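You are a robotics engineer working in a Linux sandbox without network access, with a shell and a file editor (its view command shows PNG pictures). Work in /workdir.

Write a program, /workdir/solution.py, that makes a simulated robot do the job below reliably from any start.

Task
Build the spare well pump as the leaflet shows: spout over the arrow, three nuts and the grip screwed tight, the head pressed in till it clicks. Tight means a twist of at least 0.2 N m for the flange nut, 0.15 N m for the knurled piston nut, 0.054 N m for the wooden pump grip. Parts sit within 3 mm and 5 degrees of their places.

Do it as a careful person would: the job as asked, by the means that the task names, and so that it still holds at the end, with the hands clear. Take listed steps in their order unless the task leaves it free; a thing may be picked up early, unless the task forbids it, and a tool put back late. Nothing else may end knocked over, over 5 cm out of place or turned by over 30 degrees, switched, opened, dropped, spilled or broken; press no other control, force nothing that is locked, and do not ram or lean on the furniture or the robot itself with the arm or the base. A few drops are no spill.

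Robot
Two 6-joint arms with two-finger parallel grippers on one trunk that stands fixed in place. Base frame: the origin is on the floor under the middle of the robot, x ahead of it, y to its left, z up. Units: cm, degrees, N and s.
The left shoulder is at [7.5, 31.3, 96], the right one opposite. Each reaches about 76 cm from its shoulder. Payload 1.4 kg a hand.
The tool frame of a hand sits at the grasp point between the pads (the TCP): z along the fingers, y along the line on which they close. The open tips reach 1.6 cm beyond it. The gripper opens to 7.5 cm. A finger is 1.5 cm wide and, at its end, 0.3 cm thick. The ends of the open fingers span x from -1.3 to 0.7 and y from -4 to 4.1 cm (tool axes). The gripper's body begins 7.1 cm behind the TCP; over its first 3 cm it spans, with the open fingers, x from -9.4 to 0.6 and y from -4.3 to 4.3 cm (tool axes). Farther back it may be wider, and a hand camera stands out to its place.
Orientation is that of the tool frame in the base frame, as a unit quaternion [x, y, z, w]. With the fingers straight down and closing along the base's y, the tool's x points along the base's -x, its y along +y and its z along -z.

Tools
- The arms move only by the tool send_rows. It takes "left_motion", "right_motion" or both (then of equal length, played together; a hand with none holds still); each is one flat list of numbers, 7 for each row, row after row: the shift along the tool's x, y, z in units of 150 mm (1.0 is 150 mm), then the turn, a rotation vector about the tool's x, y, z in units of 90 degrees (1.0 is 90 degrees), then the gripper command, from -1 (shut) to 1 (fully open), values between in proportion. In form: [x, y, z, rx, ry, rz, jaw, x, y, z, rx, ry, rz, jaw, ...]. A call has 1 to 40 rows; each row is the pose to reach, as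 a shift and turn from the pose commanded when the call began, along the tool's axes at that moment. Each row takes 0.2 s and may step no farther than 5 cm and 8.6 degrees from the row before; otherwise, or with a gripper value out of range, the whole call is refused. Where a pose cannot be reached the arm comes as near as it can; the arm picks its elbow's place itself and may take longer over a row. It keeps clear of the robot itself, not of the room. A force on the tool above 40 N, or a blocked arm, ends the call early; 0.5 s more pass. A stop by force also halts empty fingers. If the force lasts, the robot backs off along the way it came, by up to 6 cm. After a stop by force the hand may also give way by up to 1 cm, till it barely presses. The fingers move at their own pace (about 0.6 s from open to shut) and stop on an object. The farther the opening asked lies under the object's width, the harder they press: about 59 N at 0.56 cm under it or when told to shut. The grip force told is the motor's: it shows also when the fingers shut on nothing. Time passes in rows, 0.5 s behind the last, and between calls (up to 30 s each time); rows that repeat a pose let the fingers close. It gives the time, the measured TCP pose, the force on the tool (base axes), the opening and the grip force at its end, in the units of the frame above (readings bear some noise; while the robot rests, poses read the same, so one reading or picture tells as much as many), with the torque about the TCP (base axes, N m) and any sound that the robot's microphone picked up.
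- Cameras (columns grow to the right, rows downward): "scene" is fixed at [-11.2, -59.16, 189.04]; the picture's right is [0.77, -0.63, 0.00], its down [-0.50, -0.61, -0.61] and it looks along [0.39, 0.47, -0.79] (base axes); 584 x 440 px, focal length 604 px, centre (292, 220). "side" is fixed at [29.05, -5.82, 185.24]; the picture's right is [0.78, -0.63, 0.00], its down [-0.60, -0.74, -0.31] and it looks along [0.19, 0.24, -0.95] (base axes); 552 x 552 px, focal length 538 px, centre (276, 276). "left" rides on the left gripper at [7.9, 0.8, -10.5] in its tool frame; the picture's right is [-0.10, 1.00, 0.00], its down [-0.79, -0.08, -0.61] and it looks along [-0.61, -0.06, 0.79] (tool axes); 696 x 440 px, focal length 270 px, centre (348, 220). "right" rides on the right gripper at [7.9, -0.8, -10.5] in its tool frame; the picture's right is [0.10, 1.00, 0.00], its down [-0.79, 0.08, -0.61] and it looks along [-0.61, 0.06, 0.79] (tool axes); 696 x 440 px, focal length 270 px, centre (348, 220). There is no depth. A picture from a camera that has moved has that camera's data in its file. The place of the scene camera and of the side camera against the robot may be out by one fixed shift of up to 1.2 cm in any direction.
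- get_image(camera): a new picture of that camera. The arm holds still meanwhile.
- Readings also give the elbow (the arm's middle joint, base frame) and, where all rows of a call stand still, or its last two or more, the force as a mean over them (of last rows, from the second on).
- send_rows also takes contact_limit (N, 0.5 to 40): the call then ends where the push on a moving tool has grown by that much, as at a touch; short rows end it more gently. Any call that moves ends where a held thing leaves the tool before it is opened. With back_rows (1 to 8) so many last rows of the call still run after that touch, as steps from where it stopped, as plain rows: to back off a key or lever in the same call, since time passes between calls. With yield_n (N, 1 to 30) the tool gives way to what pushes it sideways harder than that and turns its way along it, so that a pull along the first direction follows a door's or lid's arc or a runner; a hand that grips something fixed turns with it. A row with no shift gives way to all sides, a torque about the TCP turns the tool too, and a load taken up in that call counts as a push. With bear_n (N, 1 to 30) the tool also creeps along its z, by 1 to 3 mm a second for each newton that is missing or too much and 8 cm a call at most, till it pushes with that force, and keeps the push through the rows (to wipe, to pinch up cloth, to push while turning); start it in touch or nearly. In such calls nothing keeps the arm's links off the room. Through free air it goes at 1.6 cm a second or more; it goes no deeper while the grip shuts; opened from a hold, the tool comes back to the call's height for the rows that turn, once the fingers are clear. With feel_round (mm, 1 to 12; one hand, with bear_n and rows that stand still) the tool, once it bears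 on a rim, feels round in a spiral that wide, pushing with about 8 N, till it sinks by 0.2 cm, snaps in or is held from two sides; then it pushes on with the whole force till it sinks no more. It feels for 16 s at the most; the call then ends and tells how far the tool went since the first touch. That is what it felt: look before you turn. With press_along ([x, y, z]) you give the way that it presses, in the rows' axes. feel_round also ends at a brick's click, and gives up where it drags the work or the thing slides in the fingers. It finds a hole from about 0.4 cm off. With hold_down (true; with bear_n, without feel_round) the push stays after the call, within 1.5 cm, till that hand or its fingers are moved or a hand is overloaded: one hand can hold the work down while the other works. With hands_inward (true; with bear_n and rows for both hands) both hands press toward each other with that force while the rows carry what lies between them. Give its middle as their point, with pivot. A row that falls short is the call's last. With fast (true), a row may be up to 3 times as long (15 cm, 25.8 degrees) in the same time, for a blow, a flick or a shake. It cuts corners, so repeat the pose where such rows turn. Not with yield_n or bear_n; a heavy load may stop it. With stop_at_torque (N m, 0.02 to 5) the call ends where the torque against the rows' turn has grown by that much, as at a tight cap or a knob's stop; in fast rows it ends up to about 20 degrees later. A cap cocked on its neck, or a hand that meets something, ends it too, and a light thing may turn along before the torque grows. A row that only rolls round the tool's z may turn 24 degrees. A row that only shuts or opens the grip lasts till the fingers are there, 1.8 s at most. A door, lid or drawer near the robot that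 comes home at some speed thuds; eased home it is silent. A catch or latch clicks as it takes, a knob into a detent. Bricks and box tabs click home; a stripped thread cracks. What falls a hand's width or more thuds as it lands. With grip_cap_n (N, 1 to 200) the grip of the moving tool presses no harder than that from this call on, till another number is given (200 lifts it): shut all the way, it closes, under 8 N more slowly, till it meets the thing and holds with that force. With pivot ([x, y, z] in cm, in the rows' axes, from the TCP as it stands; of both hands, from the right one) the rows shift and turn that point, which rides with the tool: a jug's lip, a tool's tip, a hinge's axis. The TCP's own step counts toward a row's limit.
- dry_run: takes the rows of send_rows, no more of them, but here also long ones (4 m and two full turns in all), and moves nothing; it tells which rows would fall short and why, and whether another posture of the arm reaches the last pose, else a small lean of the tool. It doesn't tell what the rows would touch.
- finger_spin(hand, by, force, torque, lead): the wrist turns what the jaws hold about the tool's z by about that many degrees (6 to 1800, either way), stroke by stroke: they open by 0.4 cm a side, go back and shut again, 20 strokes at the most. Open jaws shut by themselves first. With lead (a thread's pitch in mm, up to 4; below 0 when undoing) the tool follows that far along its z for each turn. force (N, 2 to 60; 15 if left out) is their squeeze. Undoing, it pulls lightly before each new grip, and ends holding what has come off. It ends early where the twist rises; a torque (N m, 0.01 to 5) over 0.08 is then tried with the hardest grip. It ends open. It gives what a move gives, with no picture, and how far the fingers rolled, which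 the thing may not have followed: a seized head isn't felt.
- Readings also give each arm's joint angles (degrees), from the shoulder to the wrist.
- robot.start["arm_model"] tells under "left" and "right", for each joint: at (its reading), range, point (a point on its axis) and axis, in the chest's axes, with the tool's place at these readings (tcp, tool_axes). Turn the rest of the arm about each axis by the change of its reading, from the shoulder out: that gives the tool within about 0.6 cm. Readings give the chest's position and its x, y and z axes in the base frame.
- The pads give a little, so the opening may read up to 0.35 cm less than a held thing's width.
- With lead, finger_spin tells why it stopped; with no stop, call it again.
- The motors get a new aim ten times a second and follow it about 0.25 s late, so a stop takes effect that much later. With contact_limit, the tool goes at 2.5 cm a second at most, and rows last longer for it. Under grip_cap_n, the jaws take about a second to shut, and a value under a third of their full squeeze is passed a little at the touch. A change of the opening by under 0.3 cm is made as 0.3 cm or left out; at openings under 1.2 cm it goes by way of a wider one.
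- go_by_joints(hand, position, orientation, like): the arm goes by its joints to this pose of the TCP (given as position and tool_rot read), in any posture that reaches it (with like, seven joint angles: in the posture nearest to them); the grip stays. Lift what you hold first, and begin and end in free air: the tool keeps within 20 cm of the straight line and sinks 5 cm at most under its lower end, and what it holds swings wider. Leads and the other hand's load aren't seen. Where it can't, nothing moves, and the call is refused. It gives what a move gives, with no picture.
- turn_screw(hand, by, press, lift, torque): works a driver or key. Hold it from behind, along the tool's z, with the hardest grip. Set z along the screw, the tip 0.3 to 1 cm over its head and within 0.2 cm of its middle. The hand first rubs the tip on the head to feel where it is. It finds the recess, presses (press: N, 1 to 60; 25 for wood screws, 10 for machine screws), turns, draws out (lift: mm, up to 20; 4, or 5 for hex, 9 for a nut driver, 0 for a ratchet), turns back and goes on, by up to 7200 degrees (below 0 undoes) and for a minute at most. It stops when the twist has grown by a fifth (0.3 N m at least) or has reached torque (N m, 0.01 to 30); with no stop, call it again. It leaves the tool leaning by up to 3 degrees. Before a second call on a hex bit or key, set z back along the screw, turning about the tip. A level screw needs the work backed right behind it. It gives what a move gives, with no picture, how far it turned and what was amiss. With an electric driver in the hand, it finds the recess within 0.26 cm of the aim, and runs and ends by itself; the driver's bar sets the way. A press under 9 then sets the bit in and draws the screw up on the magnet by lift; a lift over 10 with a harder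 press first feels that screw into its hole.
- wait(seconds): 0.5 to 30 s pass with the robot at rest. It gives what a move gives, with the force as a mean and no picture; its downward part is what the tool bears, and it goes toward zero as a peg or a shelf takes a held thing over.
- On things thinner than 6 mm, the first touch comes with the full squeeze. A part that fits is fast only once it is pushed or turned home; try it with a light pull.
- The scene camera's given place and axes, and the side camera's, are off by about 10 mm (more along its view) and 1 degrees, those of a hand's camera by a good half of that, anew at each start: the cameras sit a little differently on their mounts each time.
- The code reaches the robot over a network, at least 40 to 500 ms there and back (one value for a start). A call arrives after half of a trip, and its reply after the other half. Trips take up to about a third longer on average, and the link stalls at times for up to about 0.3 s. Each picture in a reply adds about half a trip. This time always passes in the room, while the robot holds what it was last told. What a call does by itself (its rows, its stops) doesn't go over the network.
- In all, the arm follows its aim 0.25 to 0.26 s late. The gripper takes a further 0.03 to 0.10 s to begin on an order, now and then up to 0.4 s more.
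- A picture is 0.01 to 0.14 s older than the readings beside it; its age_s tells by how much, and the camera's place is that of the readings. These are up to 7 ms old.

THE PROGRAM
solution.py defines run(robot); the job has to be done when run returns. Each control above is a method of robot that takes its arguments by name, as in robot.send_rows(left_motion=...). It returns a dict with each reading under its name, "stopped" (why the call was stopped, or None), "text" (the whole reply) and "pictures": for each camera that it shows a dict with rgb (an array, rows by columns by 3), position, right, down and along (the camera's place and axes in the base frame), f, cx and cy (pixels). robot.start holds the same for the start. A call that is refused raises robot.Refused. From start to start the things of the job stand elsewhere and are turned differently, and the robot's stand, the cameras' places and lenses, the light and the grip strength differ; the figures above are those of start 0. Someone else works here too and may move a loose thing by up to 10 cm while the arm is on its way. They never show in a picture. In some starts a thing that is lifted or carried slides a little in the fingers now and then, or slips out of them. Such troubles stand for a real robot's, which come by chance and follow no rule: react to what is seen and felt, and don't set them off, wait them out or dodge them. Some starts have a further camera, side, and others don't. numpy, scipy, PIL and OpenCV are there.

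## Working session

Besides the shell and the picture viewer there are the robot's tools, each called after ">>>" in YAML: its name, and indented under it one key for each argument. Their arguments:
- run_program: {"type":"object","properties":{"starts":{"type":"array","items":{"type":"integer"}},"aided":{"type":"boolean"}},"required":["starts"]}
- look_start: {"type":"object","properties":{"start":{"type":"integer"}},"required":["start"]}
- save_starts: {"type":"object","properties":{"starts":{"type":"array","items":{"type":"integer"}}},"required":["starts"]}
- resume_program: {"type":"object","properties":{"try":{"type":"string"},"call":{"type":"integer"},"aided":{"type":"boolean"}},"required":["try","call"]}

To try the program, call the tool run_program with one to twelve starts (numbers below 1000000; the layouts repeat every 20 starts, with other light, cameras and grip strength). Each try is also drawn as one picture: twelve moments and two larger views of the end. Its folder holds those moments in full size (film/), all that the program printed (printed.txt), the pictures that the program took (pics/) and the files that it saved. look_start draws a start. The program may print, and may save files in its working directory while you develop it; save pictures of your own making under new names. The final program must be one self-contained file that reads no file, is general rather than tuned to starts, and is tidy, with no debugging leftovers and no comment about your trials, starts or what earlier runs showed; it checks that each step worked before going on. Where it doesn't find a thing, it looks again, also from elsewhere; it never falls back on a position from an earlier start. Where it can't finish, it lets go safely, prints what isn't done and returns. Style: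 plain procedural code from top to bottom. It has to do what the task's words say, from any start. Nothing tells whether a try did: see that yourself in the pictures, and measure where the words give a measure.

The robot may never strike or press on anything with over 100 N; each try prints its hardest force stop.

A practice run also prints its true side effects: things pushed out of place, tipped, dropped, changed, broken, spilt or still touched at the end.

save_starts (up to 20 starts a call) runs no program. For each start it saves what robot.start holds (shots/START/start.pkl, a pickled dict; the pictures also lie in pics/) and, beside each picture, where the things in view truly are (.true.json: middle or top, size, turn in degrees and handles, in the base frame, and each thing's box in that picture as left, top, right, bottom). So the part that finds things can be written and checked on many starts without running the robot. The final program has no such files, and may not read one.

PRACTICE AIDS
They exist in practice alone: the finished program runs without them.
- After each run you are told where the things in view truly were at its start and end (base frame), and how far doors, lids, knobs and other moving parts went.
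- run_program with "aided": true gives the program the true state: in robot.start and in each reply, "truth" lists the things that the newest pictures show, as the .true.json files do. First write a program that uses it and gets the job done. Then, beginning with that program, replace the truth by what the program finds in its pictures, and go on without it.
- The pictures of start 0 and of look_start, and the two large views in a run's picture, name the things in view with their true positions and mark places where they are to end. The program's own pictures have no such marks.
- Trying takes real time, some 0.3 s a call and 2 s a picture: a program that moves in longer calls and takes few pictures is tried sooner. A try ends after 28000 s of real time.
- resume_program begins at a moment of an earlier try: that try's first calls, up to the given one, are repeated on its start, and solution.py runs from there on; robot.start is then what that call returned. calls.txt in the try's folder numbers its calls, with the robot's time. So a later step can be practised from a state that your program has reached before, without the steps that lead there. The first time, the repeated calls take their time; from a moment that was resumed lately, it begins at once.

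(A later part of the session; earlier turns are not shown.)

```bash
cd /workdir; cat src/m_run.py; cat src/l_steps.py
```

```text
# ---------------------------------------------------------------- the survey

# Two sets of places to look from, for the left hand: point, heading, pitch and opening.
LOOKOUTS = ((((30, 10, 106), 0, 18, 0.0), ((34, 15, 100), 35, 10, OPEN), ((38, 28, 100), 0, 15, 0.0),
             ((36, 22, 101), -65, 18, OPEN)),
            (((36, 44, 99), -25, 20, OPEN), ((44, 30, 98), -35, 25, 0.0), ((30, 20, 98), -10, 0, OPEN),
             ((38, 8, 102), -15, 25, 0.0)))


def arrow_shows(T, views):
    """How much lighter than the plate the place of the white arrow is, if the foot is at the pose T."""
    arrow, plate = (apply(T, level([(3.8, -y), (3.8, y), (4.3, -y / 2), (4.3, y / 2)], 1.45)) for y in (0.4, 4))
    score = 0
    for view in views:
        seen = in_picture(view, arrow) & ~hidden(view.T[:3, 3], arrow, view.hands + [(SHAPES['foot'], T)])
        light, dark = (view.tone[sample(view.tone, project(view, points)[0])].min(1) for points in (arrow, plate))
        score += (light[seen] - np.median(dark) - 0.12).sum()
    return score


def face_foot(views, earlier):
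    """Turns the foot's model, which fits either way round, as it was earlier or else as its arrow shows."""
    ways = where('foot'), where('foot') @ turn(Z, 180)
    lay('foot', max(ways, key=lambda T: arrow_shows(T, views) if earlier is None else T[:3, 0] @ earlier[:3, 0]))


def fit_alone(name, view):
    """How a part fits one picture, and in which pose."""
    change, _, report = fit(view, [name])
    return report.get(name, SimpleNamespace(size=0, met=0)), locate(name, change)[0]


def turned_over(name, T):
    return T @ turn(Y, 180, SHAPES[name].solids[0].middle)


def seam_shows(name, view):
    """How much better a picture shows the knurled nut's seam or the seal's inner rim in its place than turned over."""
    cuts = np.linspace((1.22, 1.04), (1.22, 1.29), 6) if name == 'knurl' else np.linspace((1.6, 1.37), (1.95, 1.37), 6)
    T, scores = fit_alone(name, view)[1], []
    for way in (T, turned_over(name, T)):
        rings = apply(way, [circle(*cut) for cut in cuts])
        bodies = view.hands + obstacles([name]) + [(SHAPES[name], T), (SHAPES['board'], where('board'))]
        tones = cv2.remap(view.tone, project(view, rings)[0].astype(np.float32), None, cv2.INTER_LINEAR)
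        scores.append((norm(np.diff(tones, axis=0)).sum(0) - 0.08)[~hidden(view.T[:3, 3], rings[-1], bodies)].sum())
    return scores[0] - scores[1]


def how_it_lies(name, views):
    """The pose, near the present one, in which a part's outline and edges fit the views best."""
    found = scan(name, views, masks_for([name], views), apply(where(name), MARKS[name][1]))
    tried, best = [], (0, where(name))
    for score, T in sorted(found, key=lambda entry: -entry[0]):
        if score > 0.25 and len(tried) < 10 and all(np.abs(T - other)[:3, 2:].max() > 0.25 for other in tried):
            tried.append(T)
            lay(name, T)
            fits = digest_again(views, partial(fit_alone, name))
            score = 0.5 * score + sum(v.met * v.size for v, _ in fits) / (50 + sum(v.size for v, _ in fits))
            if score > best[0]:
                best = score, max(fits, key=lambda entry: entry[0].met * entry[0].size)[1]
    return best[1]


def examine(name):
    """Looks closely from two sides at a part that has fallen or was let go at a slant, to tell how it lies."""
    middle, views, across = apply(where(name), MARKS[name][1]), [], None
    hand = 'left' if middle[1] > 0 else 'right'
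    world.doubtful.discard(name)
    world.covered.add(name)
    make_room(hand)
    for _ in range(2):
        watch(hand, middle, across)
        views.append(look(hand))
        across = unit((middle - views[0].T[:3, 3]) * (1, 1, 0))
    world.covered.discard(name)
    lay(name, how_it_lies(name, views))
    if name in ('knurl', 'seal') and sum(digest_again(views, partial(seam_shows, name))) + 0.6 * where(name)[2, 2] < 0:
        lay(name, turned_over(name, where(name)))
    for view, report in zip(views, digest_again(views)):
        view.report = report
    expect(name, *views)


def look_round():
    views = []
    park_both()
    for hand, s in SIDE.items():
        for (x, y, z), heading, pitch, gap in LOOKOUTS[world.surveys % 2]:
            T = aim((x, y * s, z), heading * s, pitch)
            if find_way(hand, T, OPEN):
                travel(hand, T, gap)
                views.append(picture(hand))
        park(hand)
    world.surveys += 1
    return views


def is_lost(name, reports):
    if name not in world.frames:
        return True
    verdicts = [report[name] for report in reports if name in report and not report[name].vague]
    missed = sum(v.size for v in verdicts if poor(v)) > sum(v.size for v in verdicts if not poor(v))
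    return (any if world.frames[name].parent is None else all)((missed, world.misses[name] >= MISSES))


def get_bearings(views):
    """Finds the board and, by it and by the fingers, how the arms and the cameras truly stand."""
    find_board(views)
    for hand in HANDS:
        find_lens(hand, [view for view in views if view.hand == hand])
    for view in views:
        paint(view)
    misfits = sum(agreement(report) < 0.8 for report in digest_again(views))
    if misfits > len(views) / 3 or max(norm(world.errors[hand][18:]) for hand in HANDS) > 4:
        start_filter(world.reply)
        raise Trouble('the board does not fit the pictures')


def survey(views):
    """Finds the board and every part that isn't where it was last seen."""
    if 'board' not in world.frames:
        get_bearings(views)
    things_may_slide(2)
    reports, earlier = digest_again(views), where('foot') if 'foot' in world.frames else None
    for view in views:
        paint(view)
    for group in (LARGE_PARTS, LARGE_PARTS, SMALL_PARTS, SMALL_PARTS):
        lost = [name for name in group if is_lost(name, reports)]
        lost = [name for name in lost if 'foot' not in lost or name not in carried('foot')]
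        known, found = set(world.frames), search(lost, views)
        world.doubtful |= {name for name in found if name not in ('foot', 'barrel', 'piston')
                           and (name in known or where(name)[2, 2] < 0.5)}
        if 'foot' in found:
            digest_again(views)
            face_foot(views, earlier)
        elif 'foot' in lost:
            raise Trouble('the foot is not to be seen')
        for name in group:
            world.misses[name] = MISSES if name in lost and name not in found and not on_seat(name, 1.5) else 0
            if name in found:
                world.covered.discard(name)
                world.done = [step for step in world.done if step.part != name or name == 'foot' and on_seat('barrel')]
            elif on_seat(name, 1.5) and (world.frames[name].parent is None or name in lost):
                seat(name, SEATS[name].rest, (0.1, 0.1, 0.2, 1, 1, 5))
        reports = digest_again(views) if lost else reports
    for name in ('gasket', 'grip'):
        if name in world.frames:
            world.racks.setdefault(name, where(name))


# ---------------------------------------------------------------- the job

def free_hands():
    """Opens empty hands, and leaves what the others hold on its seat or on the board."""
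    for hand in HANDS:
        if hand not in world.grasp and where(hand)[2, 3] < 97 and world.jaw[hand] < OPEN:
            set_jaws(hand, max(world.gap[hand] + 1.4, world.jaw[hand]), 2, grip_cap_n=200)
            withdraw(hand)
    for hand, grasp in list(world.grasp.items()):
        if grasp.part == 'piston' and (carried('piston') or on_seat('piston')):
            return_piston()
        elif on_seat(grasp.part):
            let_go(hand, SEATS[grasp.part].base)
        else:
            set_down(hand)


def begin(robot):
    world.robot, world.reply = robot, robot.start
    start_filter(robot.start)
    world.sent, world.jaw = dict(world.read), dict.fromkeys(HANDS, OPEN)
    world.trim = {hand: np.eye(4) for hand in HANDS}
    world.grasp, world.misses, world.failures, world.done = {}, Counter(), Counter(), []
    world.racks, world.track, world.seen, world.doubtful = {}, [], {}, set()
    world.surveys, world.clicked = 0, False


def work():
    """Goes through the steps; after a trouble it frees the hands, looks round and takes the step up again."""
    unsure = not world.surveys
    while len(world.done) < len(STEPS):
        step = next(step for step in STEPS if step not in world.done)
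        needed = PARTS if step is STEPS[0] else ('foot', step.part)
        try:
            if unsure or any(world.misses[name] >= MISSES for name in needed):
                free_hands()
                survey(look_round())
                for name in needed:
                    if world.misses[name] >= MISSES:
                        raise Trouble(f'the {name} is not to be seen')
                for name in sorted(world.doubtful):
                    examine(name)
                unsure = False
            else:
                step.action()
                world.done.append(step)
        except (Trouble, world.robot.Refused) as trouble:
            print(f'While trying to {step.label}: {trouble}.')
            world.failures[step.label] += 1
            unsure = True
            if world.failures[step.label] > 7:
                return


def run(robot):
    begin(robot)
    work()
    for closing in (free_hands, park_both):
        try:
            closing()
        except (Trouble, robot.Refused) as trouble:
            print(f'While clearing the hands: {trouble}.')
    left = [step.label for step in STEPS if step not in world.done]
    print('Not done: ' + '; '.join(left) + '.' if left else 'The pump is built.')


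# ---------------------------------------------------------------- the steps of the leaflet

def sits_right(name):
    return on_seat(name) and depth_of(name) > SEATS[name].home - 0.25 and between(where(name)[:3, 2], Z) < 5


def lay_in(name):
    """Lowers the gasket, the poppet or the barrel onto the foot."""
    if sits_right(name):
        park_both()
        watch('left', entry(name))
        expect(name, look('left'))
    else:
        hand, heading = bring_in(name)
        go(hand, held_at(name, heading, 0.5 * (name == 'gasket') - SEATS[name].home), step=0.4)
        let_go(hand, 'foot')
        if name == 'gasket':
            seat(name, SEATS[name].home, (0.1, 0.1, 0.1, 0.5, 0.5, 1))
        else:
            loosen(name, (0.1, 0.1, 0.3, 1, 1, 1))
        expect(name, *look_both(hand))
    if not sits_right(name):
        raise Trouble(f'the {name} does not sit right')
    world.covered |= {'gasket': {'gasket'}, 'barrel': {'poppet'}}.get(name, set())


def put_on_nut(name):
    if where('nut1')[1, 3] < where('nut2')[1, 3] and not on_seat('nut1') and not on_seat('nut2'):
        left, right = where('nut2'), where('nut1')
        lay('nut1', left)
        lay('nut2', right)
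    if not on_seat(name):
        hand, _ = bring_in(name)
        let_go(hand, 'foot')
        find_on_seat(name, [picture(hand) for hand in HANDS])


def tighten_nuts():
    jobs = {hand: find_strokes(hand, name, (60, 65, 55, 50, 45)) for hand, name in zip(HANDS, ('nut1', 'nut2'))}
    for group in [jobs] if not world.failures['tighten the flange nuts'] else [{hand: jobs[hand]} for hand in HANDS]:
        run_down(group)
        for hand, job in group.items():
            tighten(hand, job, 0.28)


def lower_piston(hand, heading):
    go(hand, held_at('piston', heading, 0.2 - SEATS['piston'].home), step=0.6)
    slacken(hand)
    look_both(hand)
    if depth_of('piston') < SEATS['piston'].home - 1:
        raise Trouble('the piston does not go down the barrel')
    let_go(hand, 'barrel')
    seat('piston', SEATS['piston'].home, (0.15, 0.15, 0.03, 0.5, 0.5, 0.1))
    world.covered |= set(carried('piston'))
    expect('piston', *look_both(hand))


def insert_piston():
    lower_piston(*bring_in('piston'))


def thread_on(name):
    """Lets the seal or the knurled nut down the rod as far as the barrel's mouth, and lets it slide on from there."""
    if not on_seat(name) or depth_of(name) < 8:
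        hand, heading = bring_in(name)
        go(hand, upright(inverse(world.frames[name].T), entry('piston') + 0.3 * Z, heading), step=0.4)
        look_at_seat(hand, name)
        if not on_seat(name):
            raise Trouble(f'the {name} is not on the rod')
        if depth_of(name) > 5:
            go(hand, upright(inverse(world.frames[name].T), entry('piston') - 0.3 * Z, heading), step=0.2)
        else:
            go(hand, where(hand), step=0.4)
        let_go(hand, 'piston')
        piston_may_lean()
        if depth_of(name) < 6 and all(shows(name, view) for view in look_both(hand)):
            raise Trouble(f'the {name} does not slide down the rod')
    seat(name, SEATS[name].rest, (0.05, 0.05, 0.1, 1, 1, 0.1))
    world.covered.add(name)
    world.misses[name] = 0
    look_both('left')


def raise_piston(hand, height):
    heading = heading_of(where(hand))
    go(hand, held_at('piston', heading, height), step=0.8)
    settle(hand, shift(z=height + depth_of('piston')) @ where(hand), [world.grasp[hand].pads], 0.25, 1.0)
    slacken(hand)
    if height < 0:
        centre('piston')


def tighten_knurl():
    """Runs the nut down while a hand holds the rod, and tightens it while a hand holds the piston's disc."""
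    take_from('right', 'piston', 70, 85)
    raise_piston('right', -0.9)
    watch('left', apply(where('piston'), (0, 0, 3)))
    look_both('right')
    world.covered -= {'seal', 'knurl'}
    view = picture('left')
    find_on_seat('knurl', [view])
    expect('seal', view)
    run_down({'left': find_strokes('left', 'knurl', (90, 80))})
    withdraw('left')
    raise_piston('right', 2.6)
    look_both('right')
    take_from('left', 'disc', -65, 90)
    job = find_strokes('right', 'knurl', (80, 90, 70))
    begin_strokes('right', job)
    tighten('right', job, 0.2)
    return_piston()


def return_piston():
    """Lets the piston that a hand holds back down the barrel."""
    hand = world.frames['piston'].parent
    if world.grasp[hand] is GRASPS['disc']:
        hand = OTHER[hand]
        take_from(hand, 'piston', -60 * SIDE[hand], 85)
    heading = heading_of(where(hand))
    watch(OTHER[hand], entry('piston'))
    if not on_seat('piston'):
        enter(hand, 'piston', heading)
    lower_piston(hand, heading)


def press_head():
    hand, heading = bring_in('head')

    def over_mouth(height):
        return upright(inverse(world.frames['head'].T), entry('piston') + height * Z, heading)

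    if depth_of('head') < 5.5:
        go(hand, over_mouth(0.5), step=0.4)
        watch(OTHER[hand], entry('piston'))
        for _ in range(2):
            look_at_seat(hand, 'head')
            settle(hand, over_mouth(0.3), holes('head'), 0.06)
        world.clicked = False
        go(hand, over_mouth(-0.5), step=0.15)
    for force in (12, 19, 25, 29, 33):
        if not world.clicked:
            push(hand, [(over_mouth(-0.5), entry('piston'), -force * Z)])
    push(hand, [(over_mouth(-0.5), entry('piston'), 0 * Z)])
    let_go(hand, 'barrel')
    loosen('head', (0.1, 0.1, 0.3, 1, 1, 0))
    expect('head', *look_both(hand))
    if not world.clicked or depth_of('head') < SEATS['head'].home - 0.25 or between(where('head')[:3, 2], Z) > 4:
        raise Trouble('the head has not clicked home')


def twist_grip(hand, holder):
    """Bears down on the grip and turns it against the held rod; gives the twist that this takes."""
    T, point, felt = where(hand), where('grip')[:3, 3], []
    for force in (0, 14):
        if force:
            shut_on(holder, GRASPS['neck'], 200)
        for angle in (0, -12, -24):
            push(hand, [(turn(Z, angle, point) @ T, point, -force * Z)])
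        felt.append(twist_on(hand, 'grip'))
        set_jaws(holder, GRASPS['neck'].width + 1.4, 2)
        push(hand, [(turn(Z, angle, point) @ T, point, 0 * Z) for angle in (-24, 0)])
    return felt[1] - felt[0]


def square_grip(hand, job):
    """Turns the piston by its neck until the grip is in line with the studs."""
    middle, span = (job.first + job.last) / 2, job.last - job.first
    for _ in range(5):
        skew = np.clip((bearing(where('foot')[:3, 0]) - bearing(where('grip')[:3, 0]) + 90) % 180 - 90, -span, span)
        if abs(skew) < 2.5:
            return
        make_room(hand)
        go(hand, stroke_pose(job, middle), job.gap)
        send({hand: sweep(hand, job, middle, middle - skew / 2, job.gap, 8)})
        set_jaws(hand, 0.0, 3)
        send({hand: sweep(hand, job, middle - skew / 2, middle + skew / 2, 0.0, 16)})
        set_jaws(hand, job.gap, 2)
        world.frames['grip'].T = world.frames['grip'].T @ turn(Z, skew)
        loosen('grip', (0.1, 0.1, 0, 0, 0, 8))
        withdraw(hand)
        watch(OTHER[hand], apply(where('grip'), GRASPS['grip'].point))
        expect('grip', *look_both(hand))
    raise Trouble('the grip is not in line with the studs')


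def screw_on_grip():
    """Holds the grip on the rod while the other hand turns the rod into it."""
    hand, heading = bring_in('grip')
    if world.grasp[hand] is GRASPS['socket']:
        go(hand, held_at('grip', heading, -SEATS['grip'].rest), step=0.15)
        let_go(hand, 'barrel')
        loosen('grip', (0.1, 0.1, 0.1, 2, 2, 4))
        expect('grip', *look_both(hand))
        return screw_on_grip()
    other = OTHER[hand]
    go(hand, held_at('grip', heading, -0.3 - max(depth_of('grip'), SEATS['grip'].rest)), step=0.15)
    look_at_seat(hand, 'grip')
    job = find_strokes(other, 'neck', (92, 85))
    job.first, job.last = job.last, job.first
    for degrees in [1900] + 6 * [750]:
        begin_strokes(other, job)
        for _ in range(degrees // (3 * (job.last - job.first))):
            three_strokes({other: job})
        go(other, stroke_pose(job, (job.first + job.last) / 2))
        twist = twist_grip(hand, other)
        withdraw(other)
        go(hand, held_at('grip', heading, -SEATS['grip'].home - 0.3), step=0.2)
        look_at_seat(hand, 'grip')
        if twist > 0.1 and depth_of('grip') > SEATS['grip'].home - 0.15:
            break
    else:
        raise Trouble('the grip does not get tight')
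    let_go(hand, 'barrel')
    expect('grip', *look_both(hand))
    square_grip(other, job)


STEPS = [SimpleNamespace(label=label, part=part, action=action) for label, part, action in (
    ('bring the foot within reach', 'foot', place_foot),
    ('lay the gasket on', 'gasket', partial(lay_in, 'gasket')),
    ('put the poppet in', 'poppet', partial(lay_in, 'poppet')),
    ('set the barrel on', 'barrel', partial(lay_in, 'barrel')),
    ('put the first flange nut on', 'nut1', partial(put_on_nut, 'nut1')),
    ('put the second flange nut on', 'nut2', partial(put_on_nut, 'nut2')),
    ('tighten the flange nuts', 'barrel', tighten_nuts),
    ('put the piston in', 'piston', insert_piston),
    ('put the seal on', 'seal', partial(thread_on, 'seal')),
    ('put the knurled nut on', 'knurl', partial(thread_on, 'knurl')),
    ('tighten the knurled nut', 'knurl', tighten_knurl),
    ('press the head in', 'head', press_head),
    ('screw the grip on', 'grip', screw_on_grip))]
```

```bash
cd /workdir; cat src/i_handle.py
```

```text
# ---------------------------------------------------------------- taking and setting down

# For each grasp: the part, the point on it between the pads, its width there, how far out on the pads, the squeeze.
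GRASPS = {key: SimpleNamespace(part=part, point=np.array(point, float), width=width, pads=np.array([0.15, 0, out]),
                               squeeze=squeeze, opening=min(width + 1.8, OPEN), least=width - (0.6 if squeeze else 2))
          for key, part, point, width, out, squeeze in (
              ('stud1', 'foot', (0, -STUD_Y, 5.2), 0.76, 0.6, 200), ('stud2', 'foot', (0, STUD_Y, 5.2), 0.76, 0.6, 200),
              ('gasket', 'gasket', (0, 0, 0.15), GASKET_WIDTH, 1.2, None), ('poppet', 'poppet', (0, 0, 2.8), 1.26, 1.15, 30),
              ('barrel', 'barrel', (0, 0, 10.6), 5.56, 0.0, 200), ('nut1', 'nut1', (0, 0, 1.1), 2.62, 1.0, 30),
              ('nut2', 'nut2', (0, 0, 1.1), 2.62, 1.0, 30), ('piston', 'piston', (0, 0, 15.0), 0.78, 0.3, 200),
              ('neck', 'piston', (0, 0, 13.05), 0.78, 1.2, 200), ('shank', 'piston', (0, 0, 10.0), 0.78, 0.95, 7),
              ('disc', 'piston', (0, 0, 0.15), 4.06, 1.1, 200), ('faces', 'piston', (0, 0, 0.7), 1.39, 2.45, 200),
              ('seal', 'seal', (0, 0, 1.25), 4.24, 1.15, 15), ('knurl', 'knurl', (0, 0, 2.05), 2.44, 0.9, 40),
              ('head', 'head', (0, 0, 1.3), 5.76, 0.9, 200), ('grip', 'grip', (0, 0, 2.77), 2.16, 0.2, 200),
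              ('socket', 'grip', (0, 0, 0.45), 1.72, 1.2, 200))}


def hold_on(key, heading, pitch):
    """The tool's pose in a part's own frame when it has that grasp."""
    return aim(GRASPS[key].point, heading, pitch) @ shift(*-GRASPS[key].pads)


def heading_of(T):
    return wrap(bearing(T[:3, 1]) - 90)


def upright(hold, point, heading):
    """The tool's pose when a part, held as given, stands upright on a point."""
    return shift(*point) @ turn(Z, heading - heading_of(hold)) @ hold


def lies(name):
    return where(name)[2, 2] < 0.5


def grasp_for(name):
    return 'socket' if name == 'grip' and lies(name) else name


def pitches_for(name):
    """The pitches against a part's own axis at which it is taken to be fitted."""
    if name in ('knurl', 'grip') and lies(name):
        return 90, -90, 95, 80, -80, 100, -100, 70, 110
    return (5,) if name == 'gasket' and off_rack() else SEATS[name].pitches


def off_rack():
    """Tells whether the gasket lies flat on the board or the table."""
    return where('gasket')[2, 3] < ground(where('gasket')[:3, 3]) + 0.4


def fits_fingers(key, hold):
    """Tells whether the fingers touch a part only where they grasp it."""
    points = [apply(hold @ shift(y=side * (GRASPS[key].width / 2 + 0.25)), FINGERS[side].at) for side in (1, -1)]
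    return distance(np.vstack(points), [(SHAPES[GRASPS[key].part], np.eye(4))]).min() > 0.05


def holds_for(key, T, pitches):
    """Ways to hold a part that is at the pose T, with the fingertips no lower than what it lies on."""
    grasp = GRASPS[key]
    point = apply(T, grasp.point)
    if key in ('shank', 'faces'):
        return [inverse(T) @ aim(point, bearing(T[:3, 2]) + back, pitch) @ shift(*-grasp.pads)
                for pitch in (0, 10, -10, 20, -20, 30, 40, 50) for back in ((90, 270) if key == 'faces' else (0, 180))]
    headings = (90, -90) if key in ('gasket', 'grip') else range(0, 360, 10)
    holds = [hold_on(key, heading, pitch) for pitch in pitches for heading in headings]
    if T[2, 2] < 0.8:
        holds = [hold for hold in holds if abs((T @ hold)[2, 1]) < 0.25 and fits_fingers(key, hold)]
    lowest = ground(point) + 1.6 - grasp.pads[2] + (0.05 if key == 'gasket' else 0.45)
    return [shift(*max(lowest - point[2], 0) * T[2, :3]) @ hold for hold in holds]


def room_to_take(hand, key, poses):
    """How free a hand is at each of these poses, on its way in and on its way up."""
    name, poses = GRASPS[key].part, np.array(poses)
    bodies = obstacles([name] + carried(name))
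    return np.min([clearance(hand, P, GRASPS[key].opening, bodies) + extra
                   for P, extra in ((poses, 0.3), (poses @ shift(z=-4), -0.3), (shift(z=3) @ poses, 0))], 0)


def choose_hold(key, T, pitches, rate=None):
    """The hand and the hold that suit best at the pose T, and by rate(hand, holds) for what comes after, or None."""
    holds, best = np.array(holds_for(key, T, pitches)), (0, None)
    for hand in HANDS if len(holds) else ():
        free = room_to_take(hand, key, T @ holds)
        good = np.nonzero(free > 0.45)[0]
        if len(good):
            later = rate(hand, holds[good]) if rate else np.ones(len(good))
            scores = (np.minimum(free[good], 1.5) + joints(hand, T @ holds[good])[1].clip(max=30) / 40
                      + 2 * np.minimum(later, 1.5) - 0.3 * good / len(holds) - 9 * (later < 0.3))
            best = max(best, (scores.max(), (hand, holds[good[scores.argmax()]])), key=lambda entry: entry[0])
    return best[1]


def shows(name, view):
    verdict = view.report.get(name)
    return verdict and (verdict.vague or verdict.size > 20 and not poor(verdict))


def expect(name, *views):
    """Makes sure that the views don't speak against a part's being where it is thought to be."""
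    if not any(shows(name, view) for view in views) and any(poor(view.report[name]) for view in views if name in view.report):
        world.misses[name] = MISSES
        raise Trouble(f'the {name} is not where it should be')


def inspect_disc(hand, T):
    """Looks at the disc of the standing piston, which is out of sight from the pose T at the top of its rod."""
    watch(hand, apply(where('piston'), Z), T[:3, 1])
    expect('piston', look(hand))


def reach(hand, key, hold):
    """Brings the open fingers round a part, looking on the way."""
    grasp = GRASPS[key]
    make_room(hand)
    if world.frames[grasp.part].parent is None:
        loosen(grasp.part, (0.15, 0.15, 0, 0, 0, 1), shift(*apply(where(grasp.part), grasp.point)))
        if key == 'piston':
            inspect_disc(hand, where('piston') @ hold)
    travel(hand, where(grasp.part) @ hold @ shift(z=-4), grasp.opening)
    expect(grasp.part, look(hand))
    go(hand, where(grasp.part) @ hold @ shift(z=-1.5))
    look(hand)
    settle(hand, where(grasp.part) @ hold, [grasp.pads], 0.13, 1.0)


def shut_on(hand, grasp, squeeze):
    set_jaws(hand, 0.0, 3, grip_cap_n=squeeze)
    if abs(world.gap[hand] + 0.15 - grasp.width) > 0.45:
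        raise Trouble(f'the {grasp.part} is not between the fingers')


def take_hold(hand, key):
    """Shuts the jaws on a part, which then rides with the hand, centred between the pads."""
    grasp = GRASPS[key]
    if key == 'gasket':
        set_jaws(hand, grasp.width - 0.8, 3)
    else:
        shut_on(hand, grasp, grasp.squeeze)
    loosen(grasp.part, (0.06, 0.4, 0.06, 3, 1, 3), where(hand) @ shift(*grasp.pads))
    attach(grasp.part, hand)
    world.grasp[hand] = grasp
    for _ in range(2):
        across = where(hand)[:3, 1]
        points = apply(where(grasp.part), grasp.point + np.outer((-0.6, 0.6), Z))
        learn([across @ point_rows(grasp.part, point, hand) for point in points],
              (where(hand)[:3, 3] - points) @ across, (0.05, 0.05))


def release(hand, parent=None):
    """Notes that a hand holds nothing any more."""
    grasp = world.grasp.pop(hand)
    if world.frames[grasp.part].parent == hand:
        attach(grasp.part, parent)
    loosen(grasp.part, (0.1, 0.1, 0.1, 1, 1, 1))
    world.seen[grasp.part] = where(grasp.part)
    return grasp


def let_go(hand, parent=None):
    set_jaws(hand, release(hand, parent).opening, 2, grip_cap_n=200)
    withdraw(hand)


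def withdraw(hand):
    world.trim[hand] = np.eye(4)
    go(hand, where(hand) @ shift(z=-4))


def slacken(hand, amount=1.0):
    """Allows that the held part has slid or swung between the pads."""
    grasp = world.grasp[hand]
    loosen(grasp.part, np.array((0.15, 0.02, 0.15, 0.4, 2.5, 0.4)) * amount, where(hand) @ shift(*grasp.pads))


def pick(hand, key, hold):
    reach(hand, key, hold)
    if key == 'gasket' and off_rack():
        go(hand, shift(z=-0.3) @ where(hand))
    take_hold(hand, key)
    go(hand, shift(z=3.5) @ where(hand))
    slacken(hand)
    expect(GRASPS[key].part, look(hand))


def take_from(hand, key, heading, pitch):
    """Takes hold of an upright part with the fingers toward heading; the other hand lets go of it."""
    name = GRASPS[key].part
    giver = world.frames[name].parent
    reach(hand, key, hold_on(key, heading - bearing(where(name)[:3, 0]), pitch))
    take_hold(hand, key)
    if giver in HANDS:
        let_go(giver)
        slacken(hand)
        look_both(hand)


def supposing(poses, test):
    """The outcome of a test if some parts were at other poses."""
    frames = world.frames
    world.frames = {**frames, **{name: SimpleNamespace(parent=None, T=T) for name, T in poses.items()}}
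    outcome = test()
    world.frames = frames
    return outcome


def lanes():
    """Points along which the hands have to pass before the piston goes in."""
    ends = [(shoulder(hand), world.site) for hand in HANDS]
    for name in ('gasket', 'barrel'):
        if not on_seat(name):
            ends += [(shoulder('left'), where(name)[:3, 3]), (world.site, where(name)[:3, 3])]
    return np.vstack([np.linspace(a, b, 30) for a, b in ends])


def racks():
    """The places where the gasket and the grip were kept."""
    return [(SHAPES[name], T) for name, T in world.racks.items()]


def spare_spots(name):
    """Free spots on the board, the handiest first."""
    spots = apply(where('board'), grid(np.arange(-12.5, 13, 2.5), np.arange(-38, 39, 2.5), 0))
    free = distance(spots + Z, obstacles([name] + carried(name)) + racks() + world.track, 12)
    far = np.min([norm((spots - shoulder(hand))[:, :2]) for hand in HANDS], 0)
    scores = free.clip(max=8) - 0.15 * np.abs(far - 42) - 0.08 * norm(spots - where(name)[:3, 3])
    if name == 'piston':
        scores += 0.7 * norm((spots[:, None] - lanes())[..., :2]).min(1).clip(max=17)
    order = np.argsort(-scores)
    return spots[order[(free > MARKS[name][2] + 2)[order]]]


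def spare_poses(hand, name, hold, racked):
    """The level frames over which a hand can leave a part: on free spots, or where it was kept."""
    if racked:
        sets = [[world.racks[name] @ turn(Z, angle) for angle in (90, -90)]]
    else:
        sets = ([shift(*spot) @ turn(Z, angle) for angle in range(0, 360, 15)] for spot in spare_spots(name))
    choices = []
    for poses in map(np.array, sets):
        free = room_to_take(hand, name, poses @ hold)
        if free.max() > 0.4:
            choices.append(poses[(np.minimum(free, 0.8) + joints(hand, poses @ hold)[1] / 100).argmax()])
    return choices


def set_down(hand, test=lambda: True):
    """Sets the held part down as near to upright as the hand can, and if possible so that a test passes.

    It may be let go at a slant, from which it drops into its rest.
    """
    name = world.grasp[hand].part

    def tilted(tilt):
        return grounded(name, turn(Y, tilt) @ turn(Z, -heading_of(inverse(world.frames[name].T))))

    def hold():
        return tilted(rest + lean) @ inverse(world.frames[name].T)

    tilts = [0] + [side * tilt for tilt in TOPPLED.get(name, ()) for side in (1, -1)]
    ways = [(0, 0, True)] * (name in world.racks) + [(*way, False) for way in product(tilts, (0, 12, -12, 24, -24))]
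    for rest, lean, racked in ways:
        choices = (name == 'piston' or between(hold()[:3, 2], -Z) < 65) and spare_poses(hand, name, hold(), racked)
        if choices:
            break
    else:
        raise Trouble(f'there is no place to set the {name} down')
    T = next((T for T in choices if supposing({name: T @ tilted(rest)}, test)), min(choices, key=lambda T: strain(T[:3, 3])))
    make_room(hand)
    travel(hand, shift(z=2) @ T @ hold())
    slacken(hand)
    look(hand)
    settle(hand, shift(z=0.5) @ T @ hold(), [world.grasp[hand].pads], 0.2, 1.0)
    go(hand, shift(z=-0.15) @ T @ hold(), step=0.3)
    T = T @ tilted(rest)
    let_go(hand)
    lay(name, T)
    if name == 'piston':
        inspect_disc(hand, where(hand))
    elif lean or name == 'grip' and not racked:
        examine(name)
    else:
        expect(name, look(hand))


def make_way(plan, keep=()):
    """Moves aside the loose parts that are in the way of a plan, and gives that plan, or None."""
    if plan():
        return plan()
    away = {name: shift(z=-99) for name in SMALL_PARTS if world.frames[name].parent is None and name not in keep}
    if supposing(away, plan):
        for name in sorted(away, key=lambda name: name == 'piston'):
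            others = {other: away[other] for other in away if other != name}
            if supposing(others, plan):
                away = others
        for name in list(away):
            del away[name]
            move_aside(name, partial(supposing, away, plan), keep)
    return plan()


def plan_lifting(name):
    """The hand and the hold with which a part can be taken and then set down the nearest to upright, or None."""
    groups = [pitches_for(name) + (25, 15) * (name != 'gasket')]
    groups += [(10 + off, 10 - off) for off in range(10, 181 if where(name)[2, 2] < 0.95 else 31, 10)]
    return next(filter(None, (choose_hold(grasp_for(name), where(name), pitches) for pitches in groups)), None)


def move_aside(name, test, keep=()):
    if name == 'piston' and lies(name):
        return stand_piston(test, keep)
    taker = make_way(partial(plan_lifting, name), (name, *keep))
    if not taker:
        raise Trouble(f'the {name} is out of reach')
    pick(taker[0], grasp_for(name), taker[1])
    set_down(taker[0], test)


def plan_raising():
    """The hand, the hold and the shifts that raise the lying piston by its rod, about the rim of its disc, or None."""
    T = where('piston')
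    rim, point = apply(T, unit(T[2, :3] * (-1, -1, 0)) * 2.03), apply(T, GRASPS['shank'].point)
    arc = [turn(unit(np.cross(T[:3, 2], Z)), share * between(T[:3, 2], Z), rim) for share in np.linspace(0, 1, 16)]
    shifts = [shift(*apply(A, point) - point) for A in arc]
    shifts.append(shift(z=4) @ shifts[-1])

    def rate(hand, holds):
        return np.min([clearance(hand, S @ T @ holds, 1.0, obstacles(['piston']) + [(DISC, A @ T)])
                       for S, A in zip(shifts[1::3], arc[1::3] + arc[-1:])], 0)

    taker = choose_hold('shank', T, (), rate)
    return taker and (*taker, shifts)


def plan_drawing():
    """The hand, the hold and the way by which the lying piston can be drawn to where it can be raised, or None."""
    T = where('piston')
    for way in np.outer(range(6, 28, 3), -where('board')[:3, 0]):
        swept = np.vstack([apply(T, SHAPES['piston'].at[::5]) + share * way for share in np.linspace(0, 1, 12)])
        if distance(swept, obstacles(['piston'])).min() > 0.5 and supposing({'piston': shift(*0.6 * way) @ T}, plan_raising):
            taker = choose_hold('faces', T, (), lambda hand, holds: room_to_take(hand, 'faces', shift(*way) @ T @ holds))
            return taker and (*taker, way)
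    return None


def draw_piston(hand, hold, way):
    reach(hand, 'faces', hold)
    shut_on(hand, GRASPS['faces'], 200)
    start = where(hand)
    for step in (0.6 * Z, way + 0.6 * Z, way):
        go(hand, shift(*step) @ start, step=1.0)
    lay('piston', shift(*(where(hand) - start)[:2, 3]) @ where('piston'))
    set_jaws(hand, GRASPS['faces'].opening, 2)
    withdraw(hand)
    expect('piston', look(hand))


def stand_piston(test, keep):
    """Raises the lying piston by its rod, which turns between the lightly shut pads, and stands it on the board."""
    if not make_way(plan_raising, ('piston', *keep)) and make_way(plan_drawing, ('piston', *keep)):
        draw_piston(*plan_drawing())
    plan = make_way(plan_raising, ('piston', *keep))
    if not plan:
        raise Trouble('the piston is out of reach')
    (hand, hold, shifts), T = plan, where('piston')
    reach(hand, 'shank', hold)
    for attempt in range(1, 13):
        take_hold(hand, 'shank')
        if world.reply[hand + '_grip_force'] < 13:
            break
        set_jaws(hand, release(hand).opening + 0.37 * attempt % 0.6, 2)
    else:
        raise Trouble('the fingers press too hard on the rod')
    start = where(hand)
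    send({hand: [(command(hand, S @ start), 0.0) for S in shifts + shifts[-1:] * 3]})
    trailing = turn(unit(np.cross(Z, T[:3, 2])), 2 * world.reply[hand + '_grip_force'])
    hanging = shift(*apply(where(hand), GRASPS['shank'].pads)) @ trailing @ shift(*-GRASPS['shank'].point)
    set_frame('piston', hand, inverse(where(hand)) @ hanging, (0.05, 0.05, 0.3, 0.5, 0.5, 0.1))
    slacken(hand, 2)
    expect('piston', look(hand))
    set_down(hand, test)


# ---------------------------------------------------------------- fitting parts together

# For each part: what it goes on and where it enters that, how far down it sinks by itself and how far in the end,
# how closely it has to be lined up, and the pitches and the headings, for the left hand, that suit for it.
SEATS = {name: SimpleNamespace(base=base, point=point, rest=rest, home=home, tolerance=tolerance, pitches=pitches,
                               headings=headings)
         for name, base, point, rest, home, tolerance, pitches, headings in (
             ('gasket', 'foot', (0, 0, STUD_TOP), 2.9, 2.9, 0.07, (35, 25, 45), (-90,)),
             ('poppet', 'foot', (0, 0, FLANGE_TOP), 1.54, 1.54, 0.08, (40, 30, 50), (-50, -70, -30)),
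             ('barrel', 'foot', (0, 0, STUD_TOP), 2.6, 2.6, 0.07, (45, 55, 35, 65), (-50,)),
             ('nut1', 'foot', (0, -STUD_Y, STUD_TOP), 0.97, 1.8, 0.06, (50, 45, 40), (-55, -35, -15, 5, 25)),
             ('nut2', 'foot', (0, STUD_Y, STUD_TOP), 0.97, 1.8, 0.06, (50, 45, 40), (-55, -35, -15, 5, 25)),
             ('piston', 'barrel', (0, 0, BARREL_HEIGHT), 10.2, 10.2, 0.08, (70, 60, 80), (-45, -30, -60)),
             ('seal', 'piston', (0, 0, ROD_TOP), 15.05, 15.05, 0.07, (45, 35, 55), (-45, -30, -60)),
             ('knurl', 'piston', (0, 0, ROD_TOP), 14.1, 14.9, 0.06, (50, 40, 55), (-45, -30, -60)),
             ('head', 'piston', (0, 0, ROD_TOP), 6.4, 6.85, 0.06, (45, 35, 55), (-40, -30, -55)),
             ('grip', 'piston', (0, 0, ROD_TOP), 1.03, 1.42, 0.06, (45, 40, 50, 35), (-45, -55, -35)))}

# A part is aimed a little short of its seat, since on the rim it slides away from the robot.
LEAD = -0.03


def entry(name):
    return apply(where(SEATS[name].base), SEATS[name].point)


def depth_of(name):
    return (entry(name) - where(name)[:3, 3]) @ where(SEATS[name].base)[:3, 2]


def off_centre(name):
    return (where(name)[:3, 3] - entry(name)) @ where(SEATS[name].base)[:3, :2]


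def on_seat(name, margin=0.0):
    """Tells whether a part has entered its seat, or is within a margin of that."""
    return (name in SEATS and SEATS[name].base in world.frames and name in world.frames
            and norm(off_centre(name)) < 0.6 + margin and 0.2 - margin < depth_of(name) < SEATS[name].home + 0.6)


def centre(name):
    """Takes in that a part has entered its seat, which leaves it little play."""
    rows = where(SEATS[name].base)[:3, :2].T @ point_rows(name, where(name)[:3, 3], SEATS[name].base)
    learn(rows, -off_centre(name), np.full(2, 0.15 if name == 'piston' else 0.06))


def piston_may_lean():
    """Allows that the piston has moved in the barrel, as far as the parts that guide it let it."""
    loosen('piston', (0.1, 0.1, 0, 0.4, 0.4, 0))
    for name in ('piston', 'head', 'grip'):
        if on_seat(name) and depth_of(name) > 0.6:
            centre(name)


def seat(name, depth, doubt):
    """Enters a part as sitting at some depth on its seat."""
    base = SEATS[name].base
    yaw = bearing((inverse(where(base)) @ where(name))[:3, 0])
    set_frame(name, base, shift(*SEATS[name].point) @ shift(z=-depth) @ turn(Z, yaw), doubt)


def over_seat(name, hold, heading, height):
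    """The tool's pose when a part, held as given, is at some height over its entry, the fingers toward heading."""
    T = upright(hold, entry(name) + (LEAD, 0, height), heading)
    if name in ('gasket', 'barrel'):
        period = 360 if name == 'barrel' else 180
        skew = bearing(where('foot')[:3, 0]) - bearing((T @ inverse(hold))[:3, 0])
        T = turn(Z, (skew + period / 2) % period - period / 2, entry(name)) @ T
    return T


def held_at(name, heading, height):
    return over_seat(name, inverse(world.frames[name].T), heading, height)


def holes(name):
    """The points of a held part that have to meet their counterparts, in the tool's axes."""
    ys = (STUD_Y, -STUD_Y) if name in ('gasket', 'barrel') else (0,)
    return apply(world.frames[name].T, [(0, y, 0) for y in ys])


def room_at_seat(name, hand, holds, heading):
    """For each hold on a part, how free the hand is over the seat and where it lets go."""
    bodies = obstacles([name] + carried(name) + ['piston'] * (SEATS[name].base == 'piston'))
    lowest = {'seal': 6.5, 'knurl': 6.0}.get(name, SEATS[name].rest)
    return np.min([clearance(hand, [over_seat(name, hold, heading, height) for hold in holds], GRASPS[name].opening, bodies)
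                   + extra for height, extra in ((2, 0), (-lowest, 0.8))], 0)


def plan_fetch(name):
    """The hand, the hold and the heading at the seat for a part, or None."""
    def rates(hand, holds):
        return np.array([room_at_seat(name, hand, holds, heading * SIDE[hand]).clip(max=1.5) - 0.05 * i
                         for i, heading in enumerate(SEATS[name].headings)])

    taker = choose_hold(grasp_for(name), where(name), pitches_for(name), lambda hand, holds: rates(hand, holds).max(0))
    return taker and (*taker, SEATS[name].headings[rates(taker[0], taker[1:]).argmax()] * SIDE[taker[0]])


def fetch(name):
    """Takes a part and brings it over its seat, with the other hand's camera on it; gives hand and heading."""
    for _ in range(6):
        plan = not (name == 'piston' and lies(name)) and make_way(partial(plan_fetch, name), (name,))
        if plan:
            break
        move_aside(name, partial(plan_fetch, name))
    else:
        raise Trouble(f'no hand can bring the {name} to its place')
    hand, hold, heading = plan
    pick(hand, grasp_for(name), hold)
    if room_at_seat(name, hand, [inverse(world.frames[name].T)], heading)[0] < -0.4:
        raise Trouble(f'the {name} has swung too far in the fingers')
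    travel(hand, held_at(name, heading, 2))
    watch(OTHER[hand], entry(name))
    expect(name, *look_at_seat(hand, name))
    return hand, heading


def look_at_seat(hand, name, slack=1.0):
    slacken(hand, slack)
    if SEATS[name].base == 'piston':
        piston_may_lean()
    return look_both(hand)


def misses_at(hand, name, heading):
    """How far the holes of a held part are from where they should be just over its seat."""
    return apply(held_at(name, heading, 0.35), holes(name)) - apply(where(hand), holes(name))


def line_up(hand, name, heading):
    """Brings a held part right over its seat, with both cameras."""
    for _ in range(5):
        if norm(misses_at(hand, name, heading)[:, :2]).max() > 0.5:
            go(hand, shift(z=max(depth_of(name) + 1.5, 0)) @ where(hand), step=0.5)
            settle(hand, held_at(name, heading, 1.5), holes(name), 0.2)
        settle(hand, held_at(name, heading, 0.35), holes(name), 0.8 * SEATS[name].tolerance)
        look_at_seat(hand, name, 0)
        if norm(misses_at(hand, name, heading) * (1, 1, 0.3)).max() < SEATS[name].tolerance:
            break


def sinks(hand, name, heading, depth):
    """Lowers a held part to some depth in its seat, rubs it round if it stays on the rim, and tells whether it went."""
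    def is_in():
        look_at_seat(hand, name)
        misses = misses_at(hand, name, heading)
        return misses[:, 2].min() > depth - 0.05 and norm(misses[:, :2]).max() < 0.5

    go(hand, held_at(name, heading, -depth), step=0.15)
    if is_in():
        return True
    if name == 'gasket':
        return False
    T, ways = held_at(name, heading, 0.4 - depth), [apply(turn(Z, 45 * i), X) for i in range(16)] + [0 * X]
    push(hand, [(shift(*0.12 * way) @ T, entry(name), 1.5 * way - 4 * Z) for way in ways])
    go(hand, held_at(name, heading, -depth - 0.2), step=0.3)
    return is_in()


def enter(hand, name, heading):
    """Lines a held part up over its seat and lets it in by the first few millimetres."""
    for _ in range(5):
        line_up(hand, name, heading)
        if all(sinks(hand, name, heading, depth) for depth in ((0.7, 2.1) if carried(name) else (0.7,))):
            return centre(name)
        go(hand, held_at(name, heading, 0.8), step=0.3)
        look_at_seat(hand, name)
    raise Trouble(f'the {name} does not go in')


def bring_in(name):
    """Ends with a part in a hand and entered into its seat; gives hand and heading."""
    def rate(hand, holds):
        return np.array([1.5 - abs(heading_of(where(name) @ hold) + 50 * SIDE[hand]) / 60 for hold in holds])

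    if on_seat(name):
        taker = choose_hold(name, where(name), SEATS[name].pitches, rate)
        if not taker:
            raise Trouble(f'the {name} is out of reach')
        hand, hold = taker
        reach(hand, name, hold)
        take_hold(hand, name)
        watch(OTHER[hand], entry(name))
        return hand, heading_of(where(hand))
    hand, heading = fetch(name)
    enter(hand, name, heading)
    return hand, heading
```

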